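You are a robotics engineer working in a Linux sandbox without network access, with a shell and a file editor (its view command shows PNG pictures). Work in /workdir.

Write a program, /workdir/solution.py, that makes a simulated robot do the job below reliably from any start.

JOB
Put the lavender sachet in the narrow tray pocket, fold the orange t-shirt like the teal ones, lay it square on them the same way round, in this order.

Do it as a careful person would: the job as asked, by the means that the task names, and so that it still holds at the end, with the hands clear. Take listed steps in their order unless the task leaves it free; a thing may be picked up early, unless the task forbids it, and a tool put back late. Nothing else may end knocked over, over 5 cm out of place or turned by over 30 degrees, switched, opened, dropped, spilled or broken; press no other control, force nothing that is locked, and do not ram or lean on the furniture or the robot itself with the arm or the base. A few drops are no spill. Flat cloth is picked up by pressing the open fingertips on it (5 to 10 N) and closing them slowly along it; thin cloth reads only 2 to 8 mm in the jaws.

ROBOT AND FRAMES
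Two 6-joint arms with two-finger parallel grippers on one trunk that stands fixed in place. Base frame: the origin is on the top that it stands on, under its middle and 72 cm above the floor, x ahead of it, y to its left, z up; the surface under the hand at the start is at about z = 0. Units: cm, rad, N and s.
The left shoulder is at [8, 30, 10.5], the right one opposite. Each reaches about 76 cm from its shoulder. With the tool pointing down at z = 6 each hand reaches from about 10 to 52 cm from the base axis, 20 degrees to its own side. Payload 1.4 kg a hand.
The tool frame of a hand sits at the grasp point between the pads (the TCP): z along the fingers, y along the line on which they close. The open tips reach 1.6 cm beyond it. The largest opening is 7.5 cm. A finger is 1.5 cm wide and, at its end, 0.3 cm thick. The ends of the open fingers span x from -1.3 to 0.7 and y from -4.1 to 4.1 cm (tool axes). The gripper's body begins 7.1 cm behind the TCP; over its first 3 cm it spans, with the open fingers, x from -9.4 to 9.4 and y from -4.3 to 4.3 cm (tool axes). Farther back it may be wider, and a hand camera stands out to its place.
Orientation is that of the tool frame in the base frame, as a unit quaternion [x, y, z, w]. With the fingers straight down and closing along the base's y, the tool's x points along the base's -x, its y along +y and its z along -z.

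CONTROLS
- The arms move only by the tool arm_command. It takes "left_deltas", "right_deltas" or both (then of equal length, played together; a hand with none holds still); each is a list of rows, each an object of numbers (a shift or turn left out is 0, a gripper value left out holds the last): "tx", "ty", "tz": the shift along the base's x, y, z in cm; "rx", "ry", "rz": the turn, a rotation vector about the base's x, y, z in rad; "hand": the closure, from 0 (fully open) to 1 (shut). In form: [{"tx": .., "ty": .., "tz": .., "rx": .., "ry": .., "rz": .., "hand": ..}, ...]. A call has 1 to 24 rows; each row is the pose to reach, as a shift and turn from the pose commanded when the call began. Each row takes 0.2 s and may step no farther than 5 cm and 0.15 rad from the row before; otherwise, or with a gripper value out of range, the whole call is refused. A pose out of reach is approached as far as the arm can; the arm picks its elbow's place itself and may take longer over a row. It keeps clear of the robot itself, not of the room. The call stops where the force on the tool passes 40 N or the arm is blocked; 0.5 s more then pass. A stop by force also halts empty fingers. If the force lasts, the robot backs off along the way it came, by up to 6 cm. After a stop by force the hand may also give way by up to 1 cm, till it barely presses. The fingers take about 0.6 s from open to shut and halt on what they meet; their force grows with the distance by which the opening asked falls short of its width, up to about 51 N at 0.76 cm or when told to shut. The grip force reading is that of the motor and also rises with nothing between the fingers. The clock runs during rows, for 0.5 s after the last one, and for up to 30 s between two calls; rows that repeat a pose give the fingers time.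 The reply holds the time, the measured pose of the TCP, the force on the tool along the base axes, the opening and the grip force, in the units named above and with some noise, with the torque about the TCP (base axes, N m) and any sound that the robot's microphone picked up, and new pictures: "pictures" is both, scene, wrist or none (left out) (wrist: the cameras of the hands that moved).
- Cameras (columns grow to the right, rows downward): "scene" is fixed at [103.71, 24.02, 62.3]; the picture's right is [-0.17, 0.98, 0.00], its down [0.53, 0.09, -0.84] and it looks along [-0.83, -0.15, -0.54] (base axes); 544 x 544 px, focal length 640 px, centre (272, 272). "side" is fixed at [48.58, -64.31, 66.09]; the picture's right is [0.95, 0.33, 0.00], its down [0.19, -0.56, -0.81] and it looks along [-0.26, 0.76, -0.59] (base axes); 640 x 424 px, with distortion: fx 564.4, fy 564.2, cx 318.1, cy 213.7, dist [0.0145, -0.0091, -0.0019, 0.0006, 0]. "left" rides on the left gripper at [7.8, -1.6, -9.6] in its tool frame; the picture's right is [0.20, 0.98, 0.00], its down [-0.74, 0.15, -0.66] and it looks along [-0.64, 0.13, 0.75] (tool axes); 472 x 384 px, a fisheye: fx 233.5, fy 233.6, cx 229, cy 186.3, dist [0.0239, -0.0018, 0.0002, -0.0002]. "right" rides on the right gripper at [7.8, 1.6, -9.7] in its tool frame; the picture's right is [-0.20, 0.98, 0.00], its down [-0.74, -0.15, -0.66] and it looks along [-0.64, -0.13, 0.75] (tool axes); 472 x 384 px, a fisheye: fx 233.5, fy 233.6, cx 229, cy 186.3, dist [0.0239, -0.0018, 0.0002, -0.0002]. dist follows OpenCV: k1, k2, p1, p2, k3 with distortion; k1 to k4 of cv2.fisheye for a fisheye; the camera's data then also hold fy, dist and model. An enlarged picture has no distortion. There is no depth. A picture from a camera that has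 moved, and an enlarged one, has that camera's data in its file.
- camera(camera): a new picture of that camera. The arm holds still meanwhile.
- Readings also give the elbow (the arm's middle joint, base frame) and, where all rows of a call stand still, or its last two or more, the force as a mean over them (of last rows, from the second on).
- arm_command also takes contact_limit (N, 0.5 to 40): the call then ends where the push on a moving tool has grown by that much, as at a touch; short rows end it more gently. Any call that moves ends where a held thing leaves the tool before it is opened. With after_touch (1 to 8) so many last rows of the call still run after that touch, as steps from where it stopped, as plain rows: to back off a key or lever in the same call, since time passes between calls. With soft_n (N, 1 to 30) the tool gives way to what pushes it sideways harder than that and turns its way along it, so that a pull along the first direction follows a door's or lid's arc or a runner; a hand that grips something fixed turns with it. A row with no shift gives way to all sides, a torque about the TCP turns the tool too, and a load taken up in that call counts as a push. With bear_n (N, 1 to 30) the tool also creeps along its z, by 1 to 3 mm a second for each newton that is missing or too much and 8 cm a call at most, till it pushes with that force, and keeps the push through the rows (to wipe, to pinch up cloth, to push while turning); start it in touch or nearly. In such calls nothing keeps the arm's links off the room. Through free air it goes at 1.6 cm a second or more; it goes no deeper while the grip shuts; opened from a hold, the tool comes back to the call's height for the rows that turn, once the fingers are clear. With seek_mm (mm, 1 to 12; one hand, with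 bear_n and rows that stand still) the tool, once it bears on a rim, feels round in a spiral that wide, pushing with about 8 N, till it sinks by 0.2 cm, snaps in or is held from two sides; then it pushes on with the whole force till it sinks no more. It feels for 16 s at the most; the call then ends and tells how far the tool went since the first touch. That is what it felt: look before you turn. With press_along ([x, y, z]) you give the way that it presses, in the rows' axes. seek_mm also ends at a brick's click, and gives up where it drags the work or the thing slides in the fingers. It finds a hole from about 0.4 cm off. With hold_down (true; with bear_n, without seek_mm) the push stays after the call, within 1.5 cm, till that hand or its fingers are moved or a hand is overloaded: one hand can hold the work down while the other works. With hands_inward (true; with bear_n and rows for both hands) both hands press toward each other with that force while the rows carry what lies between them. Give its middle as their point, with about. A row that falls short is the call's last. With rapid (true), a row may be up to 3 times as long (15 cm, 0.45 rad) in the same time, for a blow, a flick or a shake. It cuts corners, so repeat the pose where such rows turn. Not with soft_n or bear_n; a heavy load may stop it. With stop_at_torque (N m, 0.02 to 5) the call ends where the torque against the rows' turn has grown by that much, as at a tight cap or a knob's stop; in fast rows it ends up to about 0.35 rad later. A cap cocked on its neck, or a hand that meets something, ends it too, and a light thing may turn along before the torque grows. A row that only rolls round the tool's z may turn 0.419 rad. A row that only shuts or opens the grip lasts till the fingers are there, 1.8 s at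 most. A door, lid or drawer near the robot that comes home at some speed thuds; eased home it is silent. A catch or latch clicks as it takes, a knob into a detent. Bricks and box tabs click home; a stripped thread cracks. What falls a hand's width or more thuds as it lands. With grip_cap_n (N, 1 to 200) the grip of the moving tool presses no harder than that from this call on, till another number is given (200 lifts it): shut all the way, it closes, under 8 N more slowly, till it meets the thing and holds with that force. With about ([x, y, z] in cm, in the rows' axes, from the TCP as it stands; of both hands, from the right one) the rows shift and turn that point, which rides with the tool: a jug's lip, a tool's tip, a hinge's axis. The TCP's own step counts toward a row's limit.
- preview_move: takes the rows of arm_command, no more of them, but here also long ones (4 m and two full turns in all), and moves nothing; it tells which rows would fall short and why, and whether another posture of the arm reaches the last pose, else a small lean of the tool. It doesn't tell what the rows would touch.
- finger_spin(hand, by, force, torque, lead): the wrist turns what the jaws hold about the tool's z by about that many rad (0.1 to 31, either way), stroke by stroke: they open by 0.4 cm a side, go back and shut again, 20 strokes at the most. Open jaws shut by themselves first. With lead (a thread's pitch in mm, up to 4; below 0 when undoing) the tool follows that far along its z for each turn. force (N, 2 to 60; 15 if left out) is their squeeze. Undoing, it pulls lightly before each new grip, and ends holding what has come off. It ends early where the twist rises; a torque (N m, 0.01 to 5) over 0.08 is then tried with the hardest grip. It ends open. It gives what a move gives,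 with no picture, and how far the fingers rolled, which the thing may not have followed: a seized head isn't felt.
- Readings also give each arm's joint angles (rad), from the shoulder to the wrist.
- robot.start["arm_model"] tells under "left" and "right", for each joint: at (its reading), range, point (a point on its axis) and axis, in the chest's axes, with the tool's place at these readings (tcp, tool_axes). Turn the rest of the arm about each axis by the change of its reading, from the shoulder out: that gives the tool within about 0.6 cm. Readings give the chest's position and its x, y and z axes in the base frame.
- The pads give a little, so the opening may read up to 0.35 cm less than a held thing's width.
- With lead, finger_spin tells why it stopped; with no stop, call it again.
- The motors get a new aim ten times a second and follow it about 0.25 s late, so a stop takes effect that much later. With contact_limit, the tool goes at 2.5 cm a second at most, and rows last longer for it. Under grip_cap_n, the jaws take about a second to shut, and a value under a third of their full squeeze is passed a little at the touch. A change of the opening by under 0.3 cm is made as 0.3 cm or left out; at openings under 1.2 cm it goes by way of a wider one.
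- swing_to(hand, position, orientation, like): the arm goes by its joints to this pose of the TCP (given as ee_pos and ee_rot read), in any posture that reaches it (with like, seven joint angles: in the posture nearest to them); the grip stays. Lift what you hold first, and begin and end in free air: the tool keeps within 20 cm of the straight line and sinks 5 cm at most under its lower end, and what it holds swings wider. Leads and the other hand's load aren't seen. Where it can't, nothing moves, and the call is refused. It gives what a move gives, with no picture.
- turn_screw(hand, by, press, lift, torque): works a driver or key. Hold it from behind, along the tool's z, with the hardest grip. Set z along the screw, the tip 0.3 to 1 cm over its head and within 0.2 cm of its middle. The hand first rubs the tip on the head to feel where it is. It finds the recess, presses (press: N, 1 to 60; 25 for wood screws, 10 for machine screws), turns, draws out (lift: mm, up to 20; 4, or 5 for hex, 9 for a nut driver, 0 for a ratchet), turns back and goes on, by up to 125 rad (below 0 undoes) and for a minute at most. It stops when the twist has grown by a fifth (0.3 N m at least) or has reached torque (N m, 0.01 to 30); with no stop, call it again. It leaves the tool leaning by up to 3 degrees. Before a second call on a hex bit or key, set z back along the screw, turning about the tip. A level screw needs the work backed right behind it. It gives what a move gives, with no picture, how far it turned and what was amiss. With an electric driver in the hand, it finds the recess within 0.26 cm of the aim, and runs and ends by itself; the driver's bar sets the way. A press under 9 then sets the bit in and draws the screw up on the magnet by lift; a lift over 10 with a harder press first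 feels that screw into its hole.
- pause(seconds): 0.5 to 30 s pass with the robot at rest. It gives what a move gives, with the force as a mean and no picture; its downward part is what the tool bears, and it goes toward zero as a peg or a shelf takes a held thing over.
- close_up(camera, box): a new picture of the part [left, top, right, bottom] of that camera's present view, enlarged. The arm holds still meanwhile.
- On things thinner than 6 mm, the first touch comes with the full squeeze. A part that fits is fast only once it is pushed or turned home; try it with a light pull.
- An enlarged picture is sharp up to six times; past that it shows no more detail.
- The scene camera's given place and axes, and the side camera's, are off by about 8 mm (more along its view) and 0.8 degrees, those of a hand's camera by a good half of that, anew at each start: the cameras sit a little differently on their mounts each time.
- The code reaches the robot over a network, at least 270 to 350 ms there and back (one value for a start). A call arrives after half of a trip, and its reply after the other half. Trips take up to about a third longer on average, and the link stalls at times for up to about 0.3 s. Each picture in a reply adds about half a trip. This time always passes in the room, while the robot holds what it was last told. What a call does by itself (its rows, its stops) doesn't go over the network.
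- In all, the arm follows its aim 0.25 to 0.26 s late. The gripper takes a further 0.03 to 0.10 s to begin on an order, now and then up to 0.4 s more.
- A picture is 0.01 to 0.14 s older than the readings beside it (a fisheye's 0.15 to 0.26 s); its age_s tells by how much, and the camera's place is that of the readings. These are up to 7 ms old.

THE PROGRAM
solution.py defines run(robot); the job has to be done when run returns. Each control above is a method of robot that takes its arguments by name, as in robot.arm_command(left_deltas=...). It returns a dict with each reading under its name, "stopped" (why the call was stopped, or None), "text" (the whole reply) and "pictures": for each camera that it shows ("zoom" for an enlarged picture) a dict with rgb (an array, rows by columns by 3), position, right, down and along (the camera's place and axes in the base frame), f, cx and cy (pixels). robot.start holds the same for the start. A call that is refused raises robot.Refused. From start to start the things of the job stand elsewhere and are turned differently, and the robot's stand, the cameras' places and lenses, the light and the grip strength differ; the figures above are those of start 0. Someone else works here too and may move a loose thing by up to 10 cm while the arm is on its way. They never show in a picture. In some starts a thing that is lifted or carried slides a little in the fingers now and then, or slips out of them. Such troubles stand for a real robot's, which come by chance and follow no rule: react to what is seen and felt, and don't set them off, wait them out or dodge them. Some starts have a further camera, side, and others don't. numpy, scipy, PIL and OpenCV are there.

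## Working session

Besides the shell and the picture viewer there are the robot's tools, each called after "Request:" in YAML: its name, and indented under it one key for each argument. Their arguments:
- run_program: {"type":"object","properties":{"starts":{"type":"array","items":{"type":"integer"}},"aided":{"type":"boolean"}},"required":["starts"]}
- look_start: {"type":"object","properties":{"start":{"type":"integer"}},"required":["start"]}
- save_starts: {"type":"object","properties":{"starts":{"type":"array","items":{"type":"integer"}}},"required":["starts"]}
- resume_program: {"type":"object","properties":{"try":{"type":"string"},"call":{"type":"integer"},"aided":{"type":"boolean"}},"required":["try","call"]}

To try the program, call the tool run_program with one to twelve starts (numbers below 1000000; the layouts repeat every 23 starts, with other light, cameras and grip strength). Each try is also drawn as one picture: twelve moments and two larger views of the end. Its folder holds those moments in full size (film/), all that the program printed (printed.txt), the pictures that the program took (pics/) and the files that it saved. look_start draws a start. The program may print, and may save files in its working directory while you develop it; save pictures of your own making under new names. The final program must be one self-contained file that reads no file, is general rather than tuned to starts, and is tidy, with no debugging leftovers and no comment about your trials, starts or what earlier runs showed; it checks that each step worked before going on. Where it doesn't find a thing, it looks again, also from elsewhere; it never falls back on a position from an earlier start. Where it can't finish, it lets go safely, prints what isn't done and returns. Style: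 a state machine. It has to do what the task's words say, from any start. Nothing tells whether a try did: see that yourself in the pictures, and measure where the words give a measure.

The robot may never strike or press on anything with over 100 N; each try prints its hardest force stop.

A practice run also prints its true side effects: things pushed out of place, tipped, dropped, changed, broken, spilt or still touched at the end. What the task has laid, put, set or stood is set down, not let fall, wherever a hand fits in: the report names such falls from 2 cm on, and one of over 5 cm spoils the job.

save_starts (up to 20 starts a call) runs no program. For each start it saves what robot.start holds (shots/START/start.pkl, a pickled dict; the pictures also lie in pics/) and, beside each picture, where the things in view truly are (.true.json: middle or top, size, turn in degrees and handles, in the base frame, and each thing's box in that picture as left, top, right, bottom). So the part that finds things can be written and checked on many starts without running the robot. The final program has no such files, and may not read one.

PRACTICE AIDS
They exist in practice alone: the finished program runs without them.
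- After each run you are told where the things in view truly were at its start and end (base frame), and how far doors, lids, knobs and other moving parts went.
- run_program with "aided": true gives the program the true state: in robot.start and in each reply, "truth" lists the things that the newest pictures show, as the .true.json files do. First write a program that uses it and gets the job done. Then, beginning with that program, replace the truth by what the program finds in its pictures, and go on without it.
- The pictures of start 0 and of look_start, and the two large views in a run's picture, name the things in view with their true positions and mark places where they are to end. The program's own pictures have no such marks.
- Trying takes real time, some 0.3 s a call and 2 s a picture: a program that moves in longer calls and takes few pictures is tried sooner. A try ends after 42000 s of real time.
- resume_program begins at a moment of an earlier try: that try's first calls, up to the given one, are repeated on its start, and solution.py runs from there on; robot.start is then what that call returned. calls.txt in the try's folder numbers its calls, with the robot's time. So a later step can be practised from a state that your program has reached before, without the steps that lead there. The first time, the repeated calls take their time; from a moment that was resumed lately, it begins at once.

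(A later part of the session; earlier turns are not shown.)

View /tmp/a.png

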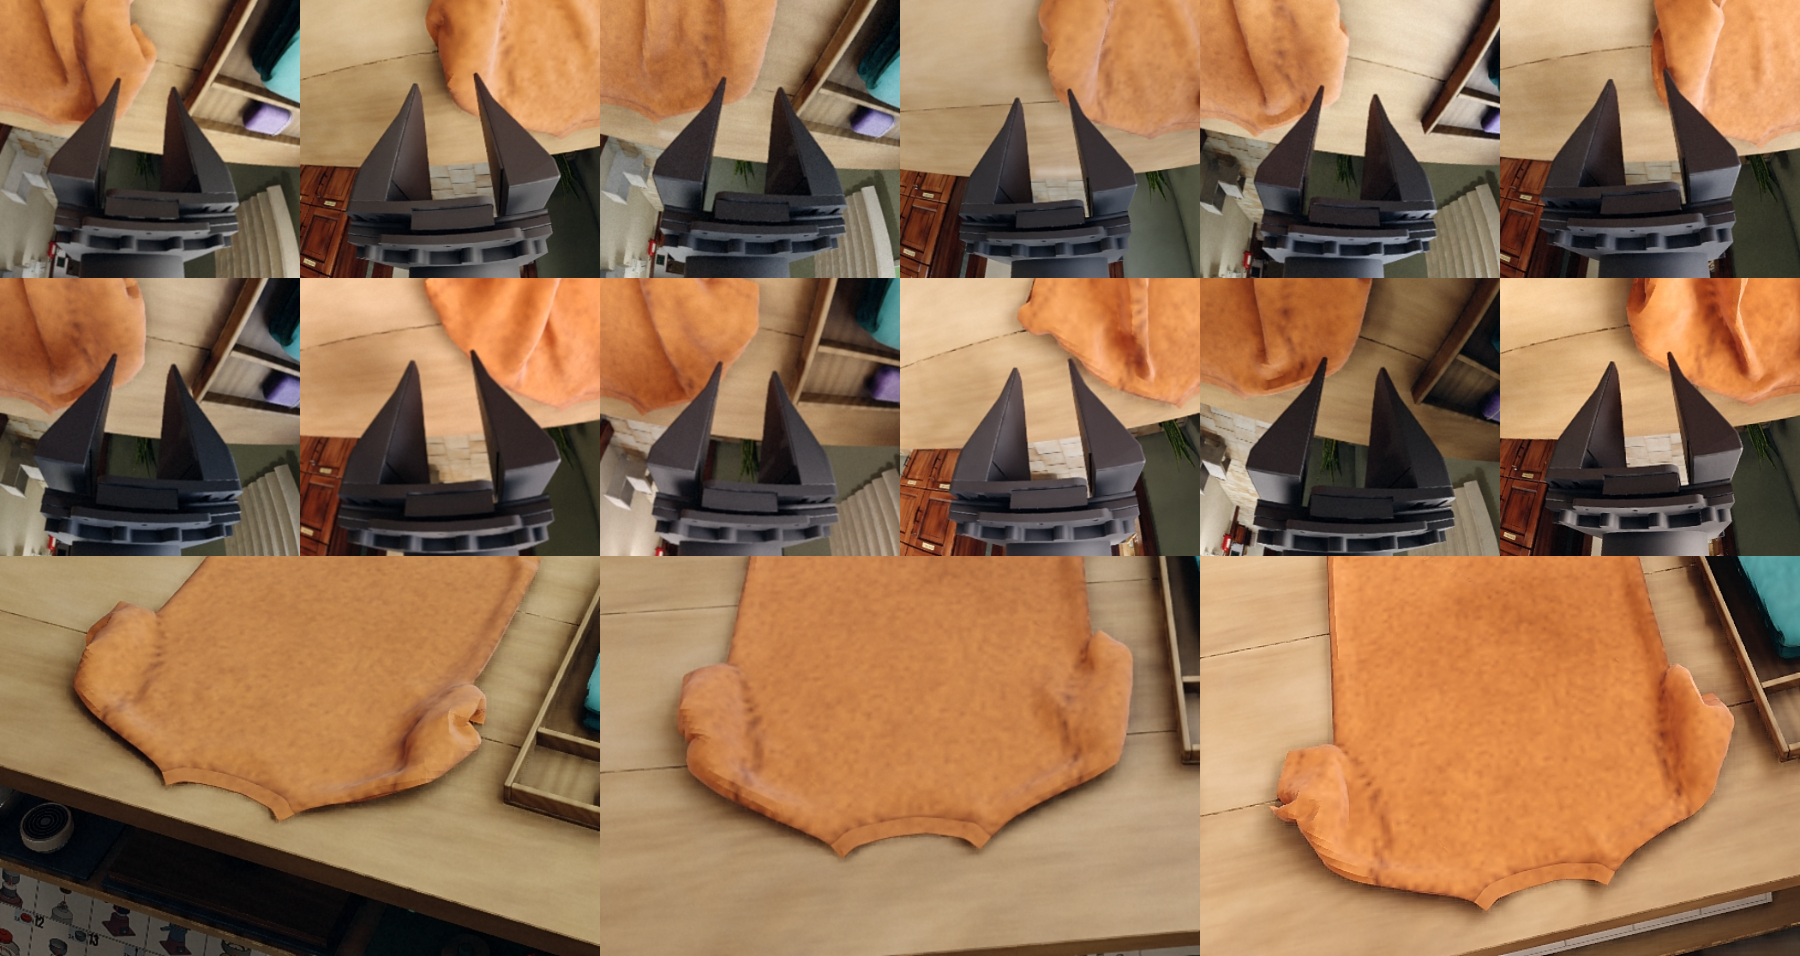

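```bash
cd /workdir && ls && wc -l src/*.py && cat src/d_job.py
```

```text
build.sh
dev
fin.py
mont.py
pics
pk.py
runs
sheet.py
sheet2.py
shots
solution.py
src
src_014
src_015
src_016
src_017
src_018
src_021
start0
t_top.py
  262 src/a_kin.py
  104 src/b_arms.py
  320 src/c_see.py
  612 src/d_job.py
 1298 total


# ---------------------------------------------------------------- handling cloth

PILE, TRAY, POCKET_FLOOR = (22.9, 18.9, 4.8), (33.6, 24.0, 2.4), 0.6
SHIRT_LENGTH, COLLAR = 42.8, 5.3
HOVER, THINNEST_HOLD, ALL_LAYERS = 4.8, 0.08, 0.45
AHEAD = np.array([1.0, 0.0])


class Grip:
    """A corner or edge of the shirt and the way to take it: the inner finger lands `bite` from it, along `inward`."""

    def __init__(self, point, outward, inward, corner=False, offset=0.0, bite=3.3, opening=4.0, doubt=4.0, **attitude):
        self.point, self.outward, self.inward = point, unit(outward), unit(inward)
        self.corner, self.offset, self.bite, self.opening, self.doubt = corner, offset, bite, opening, doubt
        self.attitudes = attitudes(self.inward, **attitude)

    def inside(self, depth):
        return self.point + self.offset + depth * self.inward

    def middle(self):
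        return self.inside(self.bite - self.opening / 2)

    def find(self, outline, reach):
        if self.corner:
            return outline.corner(self.outward, self.point, reach)
        return outline.edge(self.point, self.outward, reach)


class Handling:
    """Looking at the shirt, taking hold of it and letting it go."""

    def __init__(self, robot):
        self.arms = Arms(robot)
        self.eyes = Eyes(self.arms)
        self.lane, self.table = 0.0, None

    def outline(self, *views):
        outline = Outline()
        for view in views:
            outline.add(view, self.table)
        return outline

    def parked(self, hand):
        p = [26, self.lane + SIDE[hand] * 26, 19]
        return To(p, tool(0.3 * azimuth(hand, p)))

    def park(self):
        """Takes the hands out of the fixed camera's view of the work."""
        step = {hand: self.parked(hand) for hand in HANDS}
        if any(norm(step[hand].p - self.arms.aim[hand][0]) > 0.1 for hand in HANDS):
            self.arms.move(step)

    def tour(self, z):
        """Views of the table from the hands, one place after another."""
        for hand, y in (('left', 40), ('left', 22), ('left', 4), ('right', -14), ('right', -32)):
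            for x in (46, 32):
                self.arms.move({other: self.parked(other) for other in HANDS} | {hand: To([x, y, 15], tool(azimuth(hand, [x, y])), WIDE_OPEN)},
                               look=True)
                yield self.eyes.hand(hand, z)

    def search(self, name, find, z):
        """Looks with the hands for a thing that the fixed camera doesn't show."""
        found = next(filter(None, map(find, self.tour(z))), None)
        if found is None:
            raise Trouble(f'the {name} is not in sight')
        return found

    def scene_outline(self, z):
        """The outline in the fixed camera's picture, sharpened by an enlarged one."""
        outline = self.outline(self.eyes.scene(z))
        if outline.cloth.any():
            outline.add(self.eyes.scene(z, grown(outline.cloth, 6 * SCALE)), self.table)
        return outline

    def hand_view(self, hand, near, z):
        """The newest view from a hand; where glare hides the colours around `near`, an enlarged one of that part."""
        view, around = self.eyes.hand(hand, z), norm(GRID - near) < 9
        return view if view.glare(around) < 0.25 else self.eyes.hand(hand, z, around & view.seen)

    def overview(self, z=0.3):
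        self.park()
        outline = self.scene_outline(z)
        if area(outline.cloth) < 100:
            outline = self.outline(*self.tour(z))
        if area(outline.cloth) < 100:
            raise Trouble('the shirt is not in sight')
        return outline

    def abreast(self, x, span, z, R=None, rows=1):
        """A step that holds the hands side by side over the lane."""
        places = {hand: [x, self.lane + SIDE[hand] * span / 2, z] for hand in HANDS}
        return {hand: To(p, R[hand] if R else tool(azimuth(hand, p)), rows=rows) for hand, p in places.items()}

    def shifted(self, hands, level, up, jaws=None, rows=1):
        """A step that shifts hands from where they are now; `level` gives each hand's shift along the table."""
        return {hand: To(off_base(hand, self.arms.aim[hand][0] + at(level(hand), up)), None, jaws, rows) for hand in hands}

    def look_closely(self, hand, grip, z=0.2, farther=0.0):
        """Moves a grip to where the hand's camera sees it, if that is within its doubt or `farther` beyond."""
        reach = grip.doubt + farther
        found = grip.find(self.outline(self.hand_view(hand, grip.point, z)), reach + 1)
        if found is not None and norm(found - grip.point) < reach:
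            if grip.corner and reach <= 4:
                self.eyes.calibrate(at(grip.point, z), at(found, z))
            grip.point = found

    def pinch_attitudes(self, grips):
        return self.arms.choose({hand: ([at(grip.middle(), z) for z in (-0.5, HOVER)], *grip.attitudes) for hand, grip in grips.items()})

    def first_workable(self, choices):
        """The first of several sets of grips that the hands can take."""
        for grips in choices[:-1]:
            try:
                self.pinch_attitudes(grips)
                return grips
            except Trouble:
                continue
        return choices[-1]

    def approach(self, step):
        """Comes down to a step from above and looks with the hands' cameras."""
        self.arms.move({hand: to._replace(p=off_base(hand, to.p + 3 * UP)) for hand, to in step.items()}, step, look=True)

    def pinch(self, grips):
        """Takes the grips, a dict by hand, pressing the open fingertips on the cloth and closing them along it.

        Returns how often it had to try again.
        """
        arms, R = self.arms, self.pinch_attitudes(grips)
        for hand, grip in grips.items():
            grip.inward = unit(R[hand][:2, 1] * np.sign(R[hand][:2, 1] @ grip.inward))
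        empty = grips

        def step(z, opening=1.0, rows=1):
            return {hand: To(at(grip.middle(), z), R[hand], opening * grip.opening, rows) for hand, grip in empty.items()}

        for attempt in range(3):
            if attempt:
                arms.move(step(0.8, rows=4), step(HOVER), look=True)
            else:
                self.approach(step(HOVER))
            for hand, grip in empty.items():
                self.look_closely(hand, grip, farther=3.0 * attempt)
            self.shut(step(2.2, rows=2), step(-0.7, rows=3), step(-0.8), step(-1.1 - 0.3 * attempt, 0, 5), step(-0.9, 0, 2))
            empty = {hand: grip for hand, grip in grips.items() if arms.width(hand) < THINNEST_HOLD}
            if not empty:
                return attempt
        raise Trouble('the fingers keep closing on nothing')

    def shut(self, *steps):
        """Plays steps that end with shut jaws; cloth that escapes a finger on the way doesn't end them."""
        try:
            self.arms.move(*steps)
        except Slipped:
            self.arms.move(steps[-1], steps[-1])

    def gather(self, grips, more_dip):
        """Takes a stack of layers by its sides: the inner fingers hold it down and the outer ones push its edges up to them."""
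        arms, R = self.arms, self.pinch_attitudes(grips)

        def step(closure, z, rows=1):
            poses = {}
            for hand, grip in grips.items():
                opening, leant = (1 - closure) * grip.opening, lean(R[hand], grip.inward, closure * more_dip)
                to_inner = leant[:, 1] * np.sign(leant[:2, 1] @ grip.inward) * opening / 2
                middle = grip.inside(grip.bite - 0.8 * closure) - to_inner[:2]
                poses[hand] = To(at(middle, z + abs(to_inner[2])), leant, opening, rows)
            return poses

        self.approach(step(0, HOVER))
        for hand, grip in grips.items():
            self.look_closely(hand, grip, 0.8)
        self.shut(step(0, 2.5, 2), step(0, -0.4, 3), step(0, -0.5), step(0.5, -0.5, 4), step(1, -0.3, 4), step(1, -0.2, 2))
        if min(map(arms.width, grips)) < ALL_LAYERS:
            raise Trouble('the fingers missed some layers of the folded shirt')

    def swing_over(self, landings, count=6, stride=3.0):
        """Carries the hands in arcs to their landings, a dict of hand -> (position, orientation, height of the arc)."""
        steps = [{} for _ in range(count)]
        for hand, (p, R, height) in landings.items():
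< truncated lines 249-419 >
...hand('left', 1.7).sachet()) else self.stow_sachet

    def sachet_stowed(self):
        self.done('sachet')
        self.park()
        self.find_table()
        return self.take_first_sleeve

    # ---- spreading the shirt

    def find_table(self):
        self.table_edge = self.eyes.scene(0.0).table_edge(self.lane) + 0.4
        self.table = self.beside_tray & (GRID[..., 0] < self.table_edge - 1.2)

    def take_first_sleeve(self):
        """Lifts the sleeve that sticks out of the heap toward the tray, which draws the other one out."""
        outline, outward = self.overview(), heading(1.9)
        corner = outline.corner(outward, outline.middle(), 25)
        if corner is None:
            raise Trouble('no sleeve shows')
        inward = unit(self.overview(4.0).middle() - corner) - outward
        self.pinch({'left': Grip(corner, heading(2.05), inward, corner=True, bite=3.5, doubt=6.0, turned=[-1])})
        y = np.clip(corner[1] + 21, self.lane + 14, self.lane + 22)
        self.carry(self.shifted(['left'], lambda hand: np.zeros(2), 5.4, rows=2), {'left': To([32, y - 5, 16.5], tool(-0.6))},
                   {'left': To([33, y, 28.5], tool(-0.5))})
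        return self.spread_by_sleeves

    def spread_by_sleeves(self):
        """Hangs the shirt between its sleeves and lays it down, the hem toward the robot."""
        around = self.arms.aim['left'][0][:2] - [3, 24]
        corner = self.scene_outline(0.3).corner(heading(-1.9), around, 11)
        if corner is None:
            raise Trouble("the second sleeve doesn't show")
        self.pinch({'right': Grip(corner, heading(-2.2), heading(0.8), corner=True, bite=3.4, turned=[1])})
        far = min(55, self.table_edge - 3.5)
        self.carry(self.shifted(['right'], lambda hand: np.zeros(2), 5.4, rows=2),
                   self.abreast(28, 34, 30.5), self.abreast(24, 41, 38.5, rows=4))
        self.carry(self.abreast(30, 41, 27.5), self.abreast(far - 12, 41, 12.5), self.abreast(far, 41, 2.0))
        self.let_go({hand: np.zeros(2) for hand in HANDS})
        return self.spread_by_hem

    @staticmethod
    def near_corners(outline):
        """The two corners of the shirt that are nearest the robot, and the frame between them."""
        frame = Frame(outline.middle(), AHEAD)
        for _ in range(2):
            corners = {hand: outline.corner(unit(SIDE[hand] * frame.across - 1.2 * frame.along), frame.origin, 40) for hand in HANDS}
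            if any(corner is None for corner in corners.values()) or norm(corners['left'] - corners['right']) < 9:
                raise Trouble("the hem's corners don't show")
            frame = Frame((corners['left'] + corners['right']) / 2, left_of(corners['right'] - corners['left']))
        return corners, frame

    def collar_points(self, outline, frame):
        """The two points of the collar, which reach farthest along the frame. A hand looks if they may be out of sight."""
        def far_end():
            return Frame(frame.point(frame.s(GRID[largest(outline.cloth)]).max() - 1), frame.along)

        if not outline.seen[far_end().covers(GRID, (3.5, 15))].all():
            hand = 'left' if self.lane > 0 else 'right'
            self.arms.move({hand: To(at(far_end().origin, 7), tool(angle(frame.along)), WIDE_OPEN)}, look=True)
            outline.add(self.hand_view(hand, far_end().origin, 0.3), self.table)
        points = {hand: outline.corner(frame.along, far_end().point(0, SIDE[hand] * COLLAR), 4.5) for hand in HANDS}
        if any(point is None for point in points.values()):
            raise Trouble("the collar doesn't show")
        return points

    def measure(self, outline):
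        """Sets the spread shirt's frame, from the middle of its hem toward its collar, and tells whether it lies flat."""
        _, hem = self.near_corners(outline)
        sides = [[outline.edge(hem.point(s, SIDE[hand] * 15), SIDE[hand] * hem.across, 6) for hand in HANDS] for s in range(6, 21, 3)]
        sides = np.array([pair for pair in sides if all(edge is not None for edge in pair)])
        if len(sides) < 2:
            raise Trouble("the shirt's sides don't show")
        waist, width = sides.mean((0, 1)), np.median(norm(sides[:, 0] - sides[:, 1]))
        collar = self.collar_points(outline, Frame(waist, hem.along))
        neck, spread = (collar['left'] + collar['right']) / 2, collar['left'] - collar['right']
        axis = Frame(waist, neck - waist)
        middle = axis.point(axis.s(hem.origin))
        edge = outline.edge(middle, -axis.along, half=6)
        self.shirt = Frame(middle if edge is None else edge, axis.along)
        return width > 28.5 and self.shirt.s(neck) > 1.32 * width and abs(spread @ axis.along) < 1.8

    def spread_by_hem(self):
        """Hangs the shirt by the corners of its hem and draws it over the table's edge onto the table, the collar last."""
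        corners, hem = self.near_corners(self.overview())
        grips = self.first_workable([
            {hand: Grip(corners[hand], SIDE[hand] * hem.across - hem.along, 0.5 * hem.along - SIDE[hand] * hem.across,
                        corner=True, offset=up * hem.along, turned=[SIDE[hand]]) for hand in HANDS} for up in (0.7, 2.0, 3.3, 4.6)])
        self.pinch(grips)
        up, span = norm(grips['left'].offset) - 0.7, 26.5
        beside_base = self.lane - span / 2 - BASE['right'][1]
        near = max(np.clip(self.table_edge - SHIRT_LENGTH - 1.7, 13.5, 17.0), BASE['right'][0] + math.sqrt(max(12 ** 2 - beside_base ** 2, 0))) + up
        ends = self.abreast(near, span, 1.4)
        R = self.arms.choose({hand: ([np.array(ends[hand].p)], *attitudes(0.2 * AHEAD - [0, SIDE[hand]], turned=[SIDE[hand]], firm=0.3))
                              for hand in HANDS})

        def beyond_edge(by, z, rows=1):
            reach = min(farthest_x(hand, self.lane + SIDE[hand] * span / 2, z - up) for hand in HANDS)
            return self.abreast(min(self.table_edge + by, reach), span, z - up, rows=rows)

        self.carry(self.shifted(HANDS, lambda hand: 2 * hem.along, 6.4, rows=2), beyond_edge(-18, 28.5), beyond_edge(-1, 46),
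                   beyond_edge(3.5, 44, 2), beyond_edge(4.5, 41.5, 2))
        self.carry(beyond_edge(0, 38.5, 2), self.abreast(near + 19, span, 17.3),
                   self.abreast(near + 6, span, 5.0, R), self.abreast(near, span, 1.4, R, rows=3))
        self.let_go({hand: np.zeros(2) for hand in HANDS})
        return self.check_flat

    def check_flat(self):
        flat = self.measure(self.overview())
        return self.fold_sides if flat or self.visits[self.spread_by_hem] >= self.MOST_SPREADS else self.spread_by_hem

    # ---- folding

    def half_width(self, outline, hand, stations):
        """How far the shirt reaches out on a hand's side, at most, at these distances from the hem."""
        outward = SIDE[hand] * self.shirt.across
        edges = [outline.edge(self.shirt.point(s) + 15 * outward, outward, reach=11) for s in stations]
        return max((SIDE[hand] * self.shirt.t(edge) for edge in edges if edge is not None), default=None)

    def fold_sides(self):
        """Folds in the next part of a side that still reaches out too far."""
        outline = self.overview(0.8)
        for hand in HANDS:
            for part in self.PARTS:
                reach = self.half_width(outline, hand, part.stations)
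                if (reach or part.unfolded * (not self.folds[hand, part])) > part.widest and self.folds[hand, part] < 2:
                    self.folds[hand, part] += 1
                    self.fold_part(hand, part, reach or part.unfolded)
                    return self.fold_sides
        return self.fold_in_half

    def fold_part(self, hand, part, reach):
        shirt, outward = self.shirt, SIDE[hand] * self.shirt.across
        grip = Grip(shirt.point(part.held) + reach * outward, outward, -outward, bite=part.bite, opening=part.bite + 0.8)
        self.pinch({hand: grip})
        held = grip.inside(grip.bite)
        landing = held - 2 * max((held - shirt.origin) @ outward - part.crease, 1.5) * outward + part.ahead * shirt.along
        height = max(3.2, 0.36 * norm(landing - grip.middle()))
        self.swing_over({hand: (at(landing, part.z), lean(self.arms.aim[hand][1], outward, 0.45), height)})
        self.let_go({hand: -2.5 * outward})

    LANDING, HELD, INNER, RELEASE, LEAN, MODE, ARC = 1.1, 4.5, 3.6, 2.2, 0.1, 0, 10.5

    def hem_middle(self, outline):
        """The middle of the hem, now that the sides are folded in."""
        shirt = self.shirt
        sides = [outline.edge(shirt.point(4.5, SIDE[hand] * 8), SIDE[hand] * shirt.across, half=2.5) for hand in HANDS]
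        middle = shirt.origin if any(side is None for side in sides) else shirt.point(0, shirt.t(np.mean(sides, 0)))
        edge = outline.edge(middle, -shirt.along, half=5)
        return middle if edge is None else edge

    def fold_in_half(self):
        """Takes both shoulders with the flaps under them and lays the collar just beyond the hem."""
        hem = self.hem_middle(self.overview(1.0))
        collar = self.collar_points(self.overview(0.5), self.shirt)
        neck = (collar['left'] + collar['right']) / 2
        shirt = self.shirt = Frame(hem, neck - hem)

        def shoulder(hand, deeper):
            outward = SIDE[hand] * shirt.across
            return Grip(neck + 7.5 * outward - 2 * shirt.along, shirt.along + 1.2 * outward, -shirt.along - 0.42 * outward, corner=True,
                        offset=-deeper * shirt.along, bite=2.7, opening=3.8, doubt=3.0, tilt=0.5, turned=[SIDE[hand]])

        grips = self.first_workable([{hand: shoulder(hand, deeper) for hand in HANDS} for deeper in (0, 1, 2, 3)])
        # Each pinch that fails draws the shirt along.
        shirt = self.shirt = Frame(shirt.point(1.7 * self.pinch(grips)), shirt.along)
        shoulders = shirt.s(np.mean([grip.point for grip in grips.values()], 0))
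        landings = {hand: at(shirt.point(self.LANDING + norm(grip.offset) + 0.4 * (shoulders - shirt.s(grip.point)), shirt.t(grip.middle())), 3.0)
                    for hand, grip in grips.items()}
        R = self.arms.choose({hand: ([p, p + 4 * UP + at(2 * shirt.along, 0)], *grips[hand].attitudes) for hand, p in landings.items()})
        self.swing_over({hand: (landings[hand], R[hand], self.ARC) for hand in HANDS}, count=8, stride=3.5)

        def step(back, up, jaws, rows):
            return self.shifted(HANDS, lambda hand: -back * shirt.along, up, jaws, rows)

        if self.MODE == 0:
            self.arms.move(step(0.8, 0.1, 3.4, 3))
            self.arms.move(step(1.8, 0.8, 3.4, 3), step(2.2, 7, 3.4, 3))
        elif self.MODE == 1:
            self.arms.move(step(0, 0, 1.2, 2), step(2.0, 0, 5.2, 4))
            self.arms.move(step(0, 7, 5.2, 3))
        else:
            self.arms.move(step(-0.3, 2.5, 0, 2), step(0.2, 2.5, 5.2, 3))
            self.arms.move(step(0, 5, 5.2, 2))
        return self.check_fold

    @staticmethod
    def extents(frame, points):
        """The near, far, right and left bounds of points in a frame."""
        return (*np.percentile(frame.s(points), [0.5, 99]), *np.percentile(frame.t(points), [0.7, 99.3]))

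    def check_fold(self):
        """Turns the shirt's frame square to the fold."""
        shirt, cloth = self.shirt, largest(self.overview(1.3).cloth)
        self.packet = GRID[cloth]
        near, far, right, left = self.extents(shirt, self.packet)
        if far - near > 36:
            return self.fold_in_half
        fold = straight_edge(cloth, Frame(shirt.point(far - 0.5, (left + right) / 2), shirt.along))
        if fold is None or not 17 < far - near < 28:
            raise Trouble('the shirt is not folded in half')
        self.shirt = Frame(shirt.origin, fold.along)
        self.done('fold')
        return self.stack

    # ---- onto the pile

    def fold_on_pile(self, near):
        """Frame on the shirt's fold as the fixed camera shows it against the pile, or None."""
        return straight_edge(np.sqrt(self.eyes.scene(PILE[2] + 1.0).rgb[..., 0]), Frame(near, self.pile.along))

    def stack(self):
        """Lifts the folded shirt by the sides of its open end, lays it on the pile, the fold first, and draws it square."""
        self.find_pile()
        arms, shirt, held = self.arms, self.shirt, self.HELD + 1.5 * self.troubles[self.stack]
        near, far, right, left = self.extents(shirt, self.packet)
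        sides = self.extents(shirt, self.packet[abs(shirt.s(self.packet) - held) < 1.5])[:1:-1]
        bite = np.clip((sides[0] - sides[1]) / 2 - self.INNER, 4.0, 6.1)
        grips = {hand: Grip(shirt.point(held, t), SIDE[hand] * shirt.across, -SIDE[hand] * shirt.across, bite=bite, opening=bite + 1.4,
                            doubt=2.0, dip=0.2, turned=[SIDE[hand]], firm=2.0) for hand, t in zip(HANDS, sides)}
        self.gather(grips, 0.25)
        start = Frame((grips['left'].point + grips['right'].point) / 2, shirt.along)
        end = Frame(self.pile.point(held + 0.8 - (near + far + PILE[0]) / 2, 0.4), self.pile.along)
        half_span = norm(grips['left'].point - grips['right'].point) / 2 - bite + 1.1
        hang, top = far - held, PILE[2]
        R_start = {hand: lean(arms.aim[hand][1], grip.inward, self.LEAN) for hand, grip in grips.items()}

        def step(frame, s, z, rows=1, yaw=0.0):
            hands = Frame(frame.point(s), heading(angle(frame.along) + yaw))
            turned = turn([0, 0, angle(hands.along) - angle(start.along)])
            return {hand: To(at(hands.point(0, SIDE[hand] * half_span), z), turned @ R_start[hand], rows=rows) for hand in HANDS}

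        yaw, low = -0.06, top + self.RELEASE
        self.carry(step(start, 0.7, 4, 3), step(start, 0.3 * hang, 0.65 * hang), stride=3.0)
        self.carry(step(start, hang - 5, top + hang + 1.5), step(end, hang - 4.5, top + hang + 1.5, 1, yaw), step(end, hang - 4.5, top + hang, 3, yaw),
                   step(end, hang - 5.5, top + 0.72 * hang, 1, yaw), step(end, 5, top + 6.5, 1, yaw), step(end, self.DRAW, low + 2, 2, yaw), stride=2.8)
        for s in (self.DRAW / 2, 0.0):
            fold = self.fold_on_pile(end.point(s + self.DRAW / 2 + hang - 1))
            if fold:
                yaw = np.clip(yaw - self.GAIN * wrap(angle(fold.along) - angle(end.along) + 0.025), -0.3, 0.3)
            self.carry(step(end, s, low + 1.2 * s, 3, yaw))

        def withdrawn(out, up, rows):
            return {hand: To(arms.aim[hand][0] + at(SIDE[hand] * out * end.across, up), None, 3.0, rows) for hand in HANDS}

        arms.move(withdrawn(1.5, 0.6, 4), withdrawn(bite + 0.5, 2.2, 4), withdrawn(bite + 1.5, 8, 2))
        return self.check_stack

    DRAW, GAIN = 2.4, 1.0

    def check_stack(self):
        self.park()
        fold = self.fold_on_pile(self.pile.point(-0.5))
        if fold and abs(self.pile.s(fold.origin) - 1.2) < 2.5 and abs(fold.along @ self.pile.across) < 0.17:
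            self.done('pile')
        return None


def run(robot):
    Job(robot).run()
```

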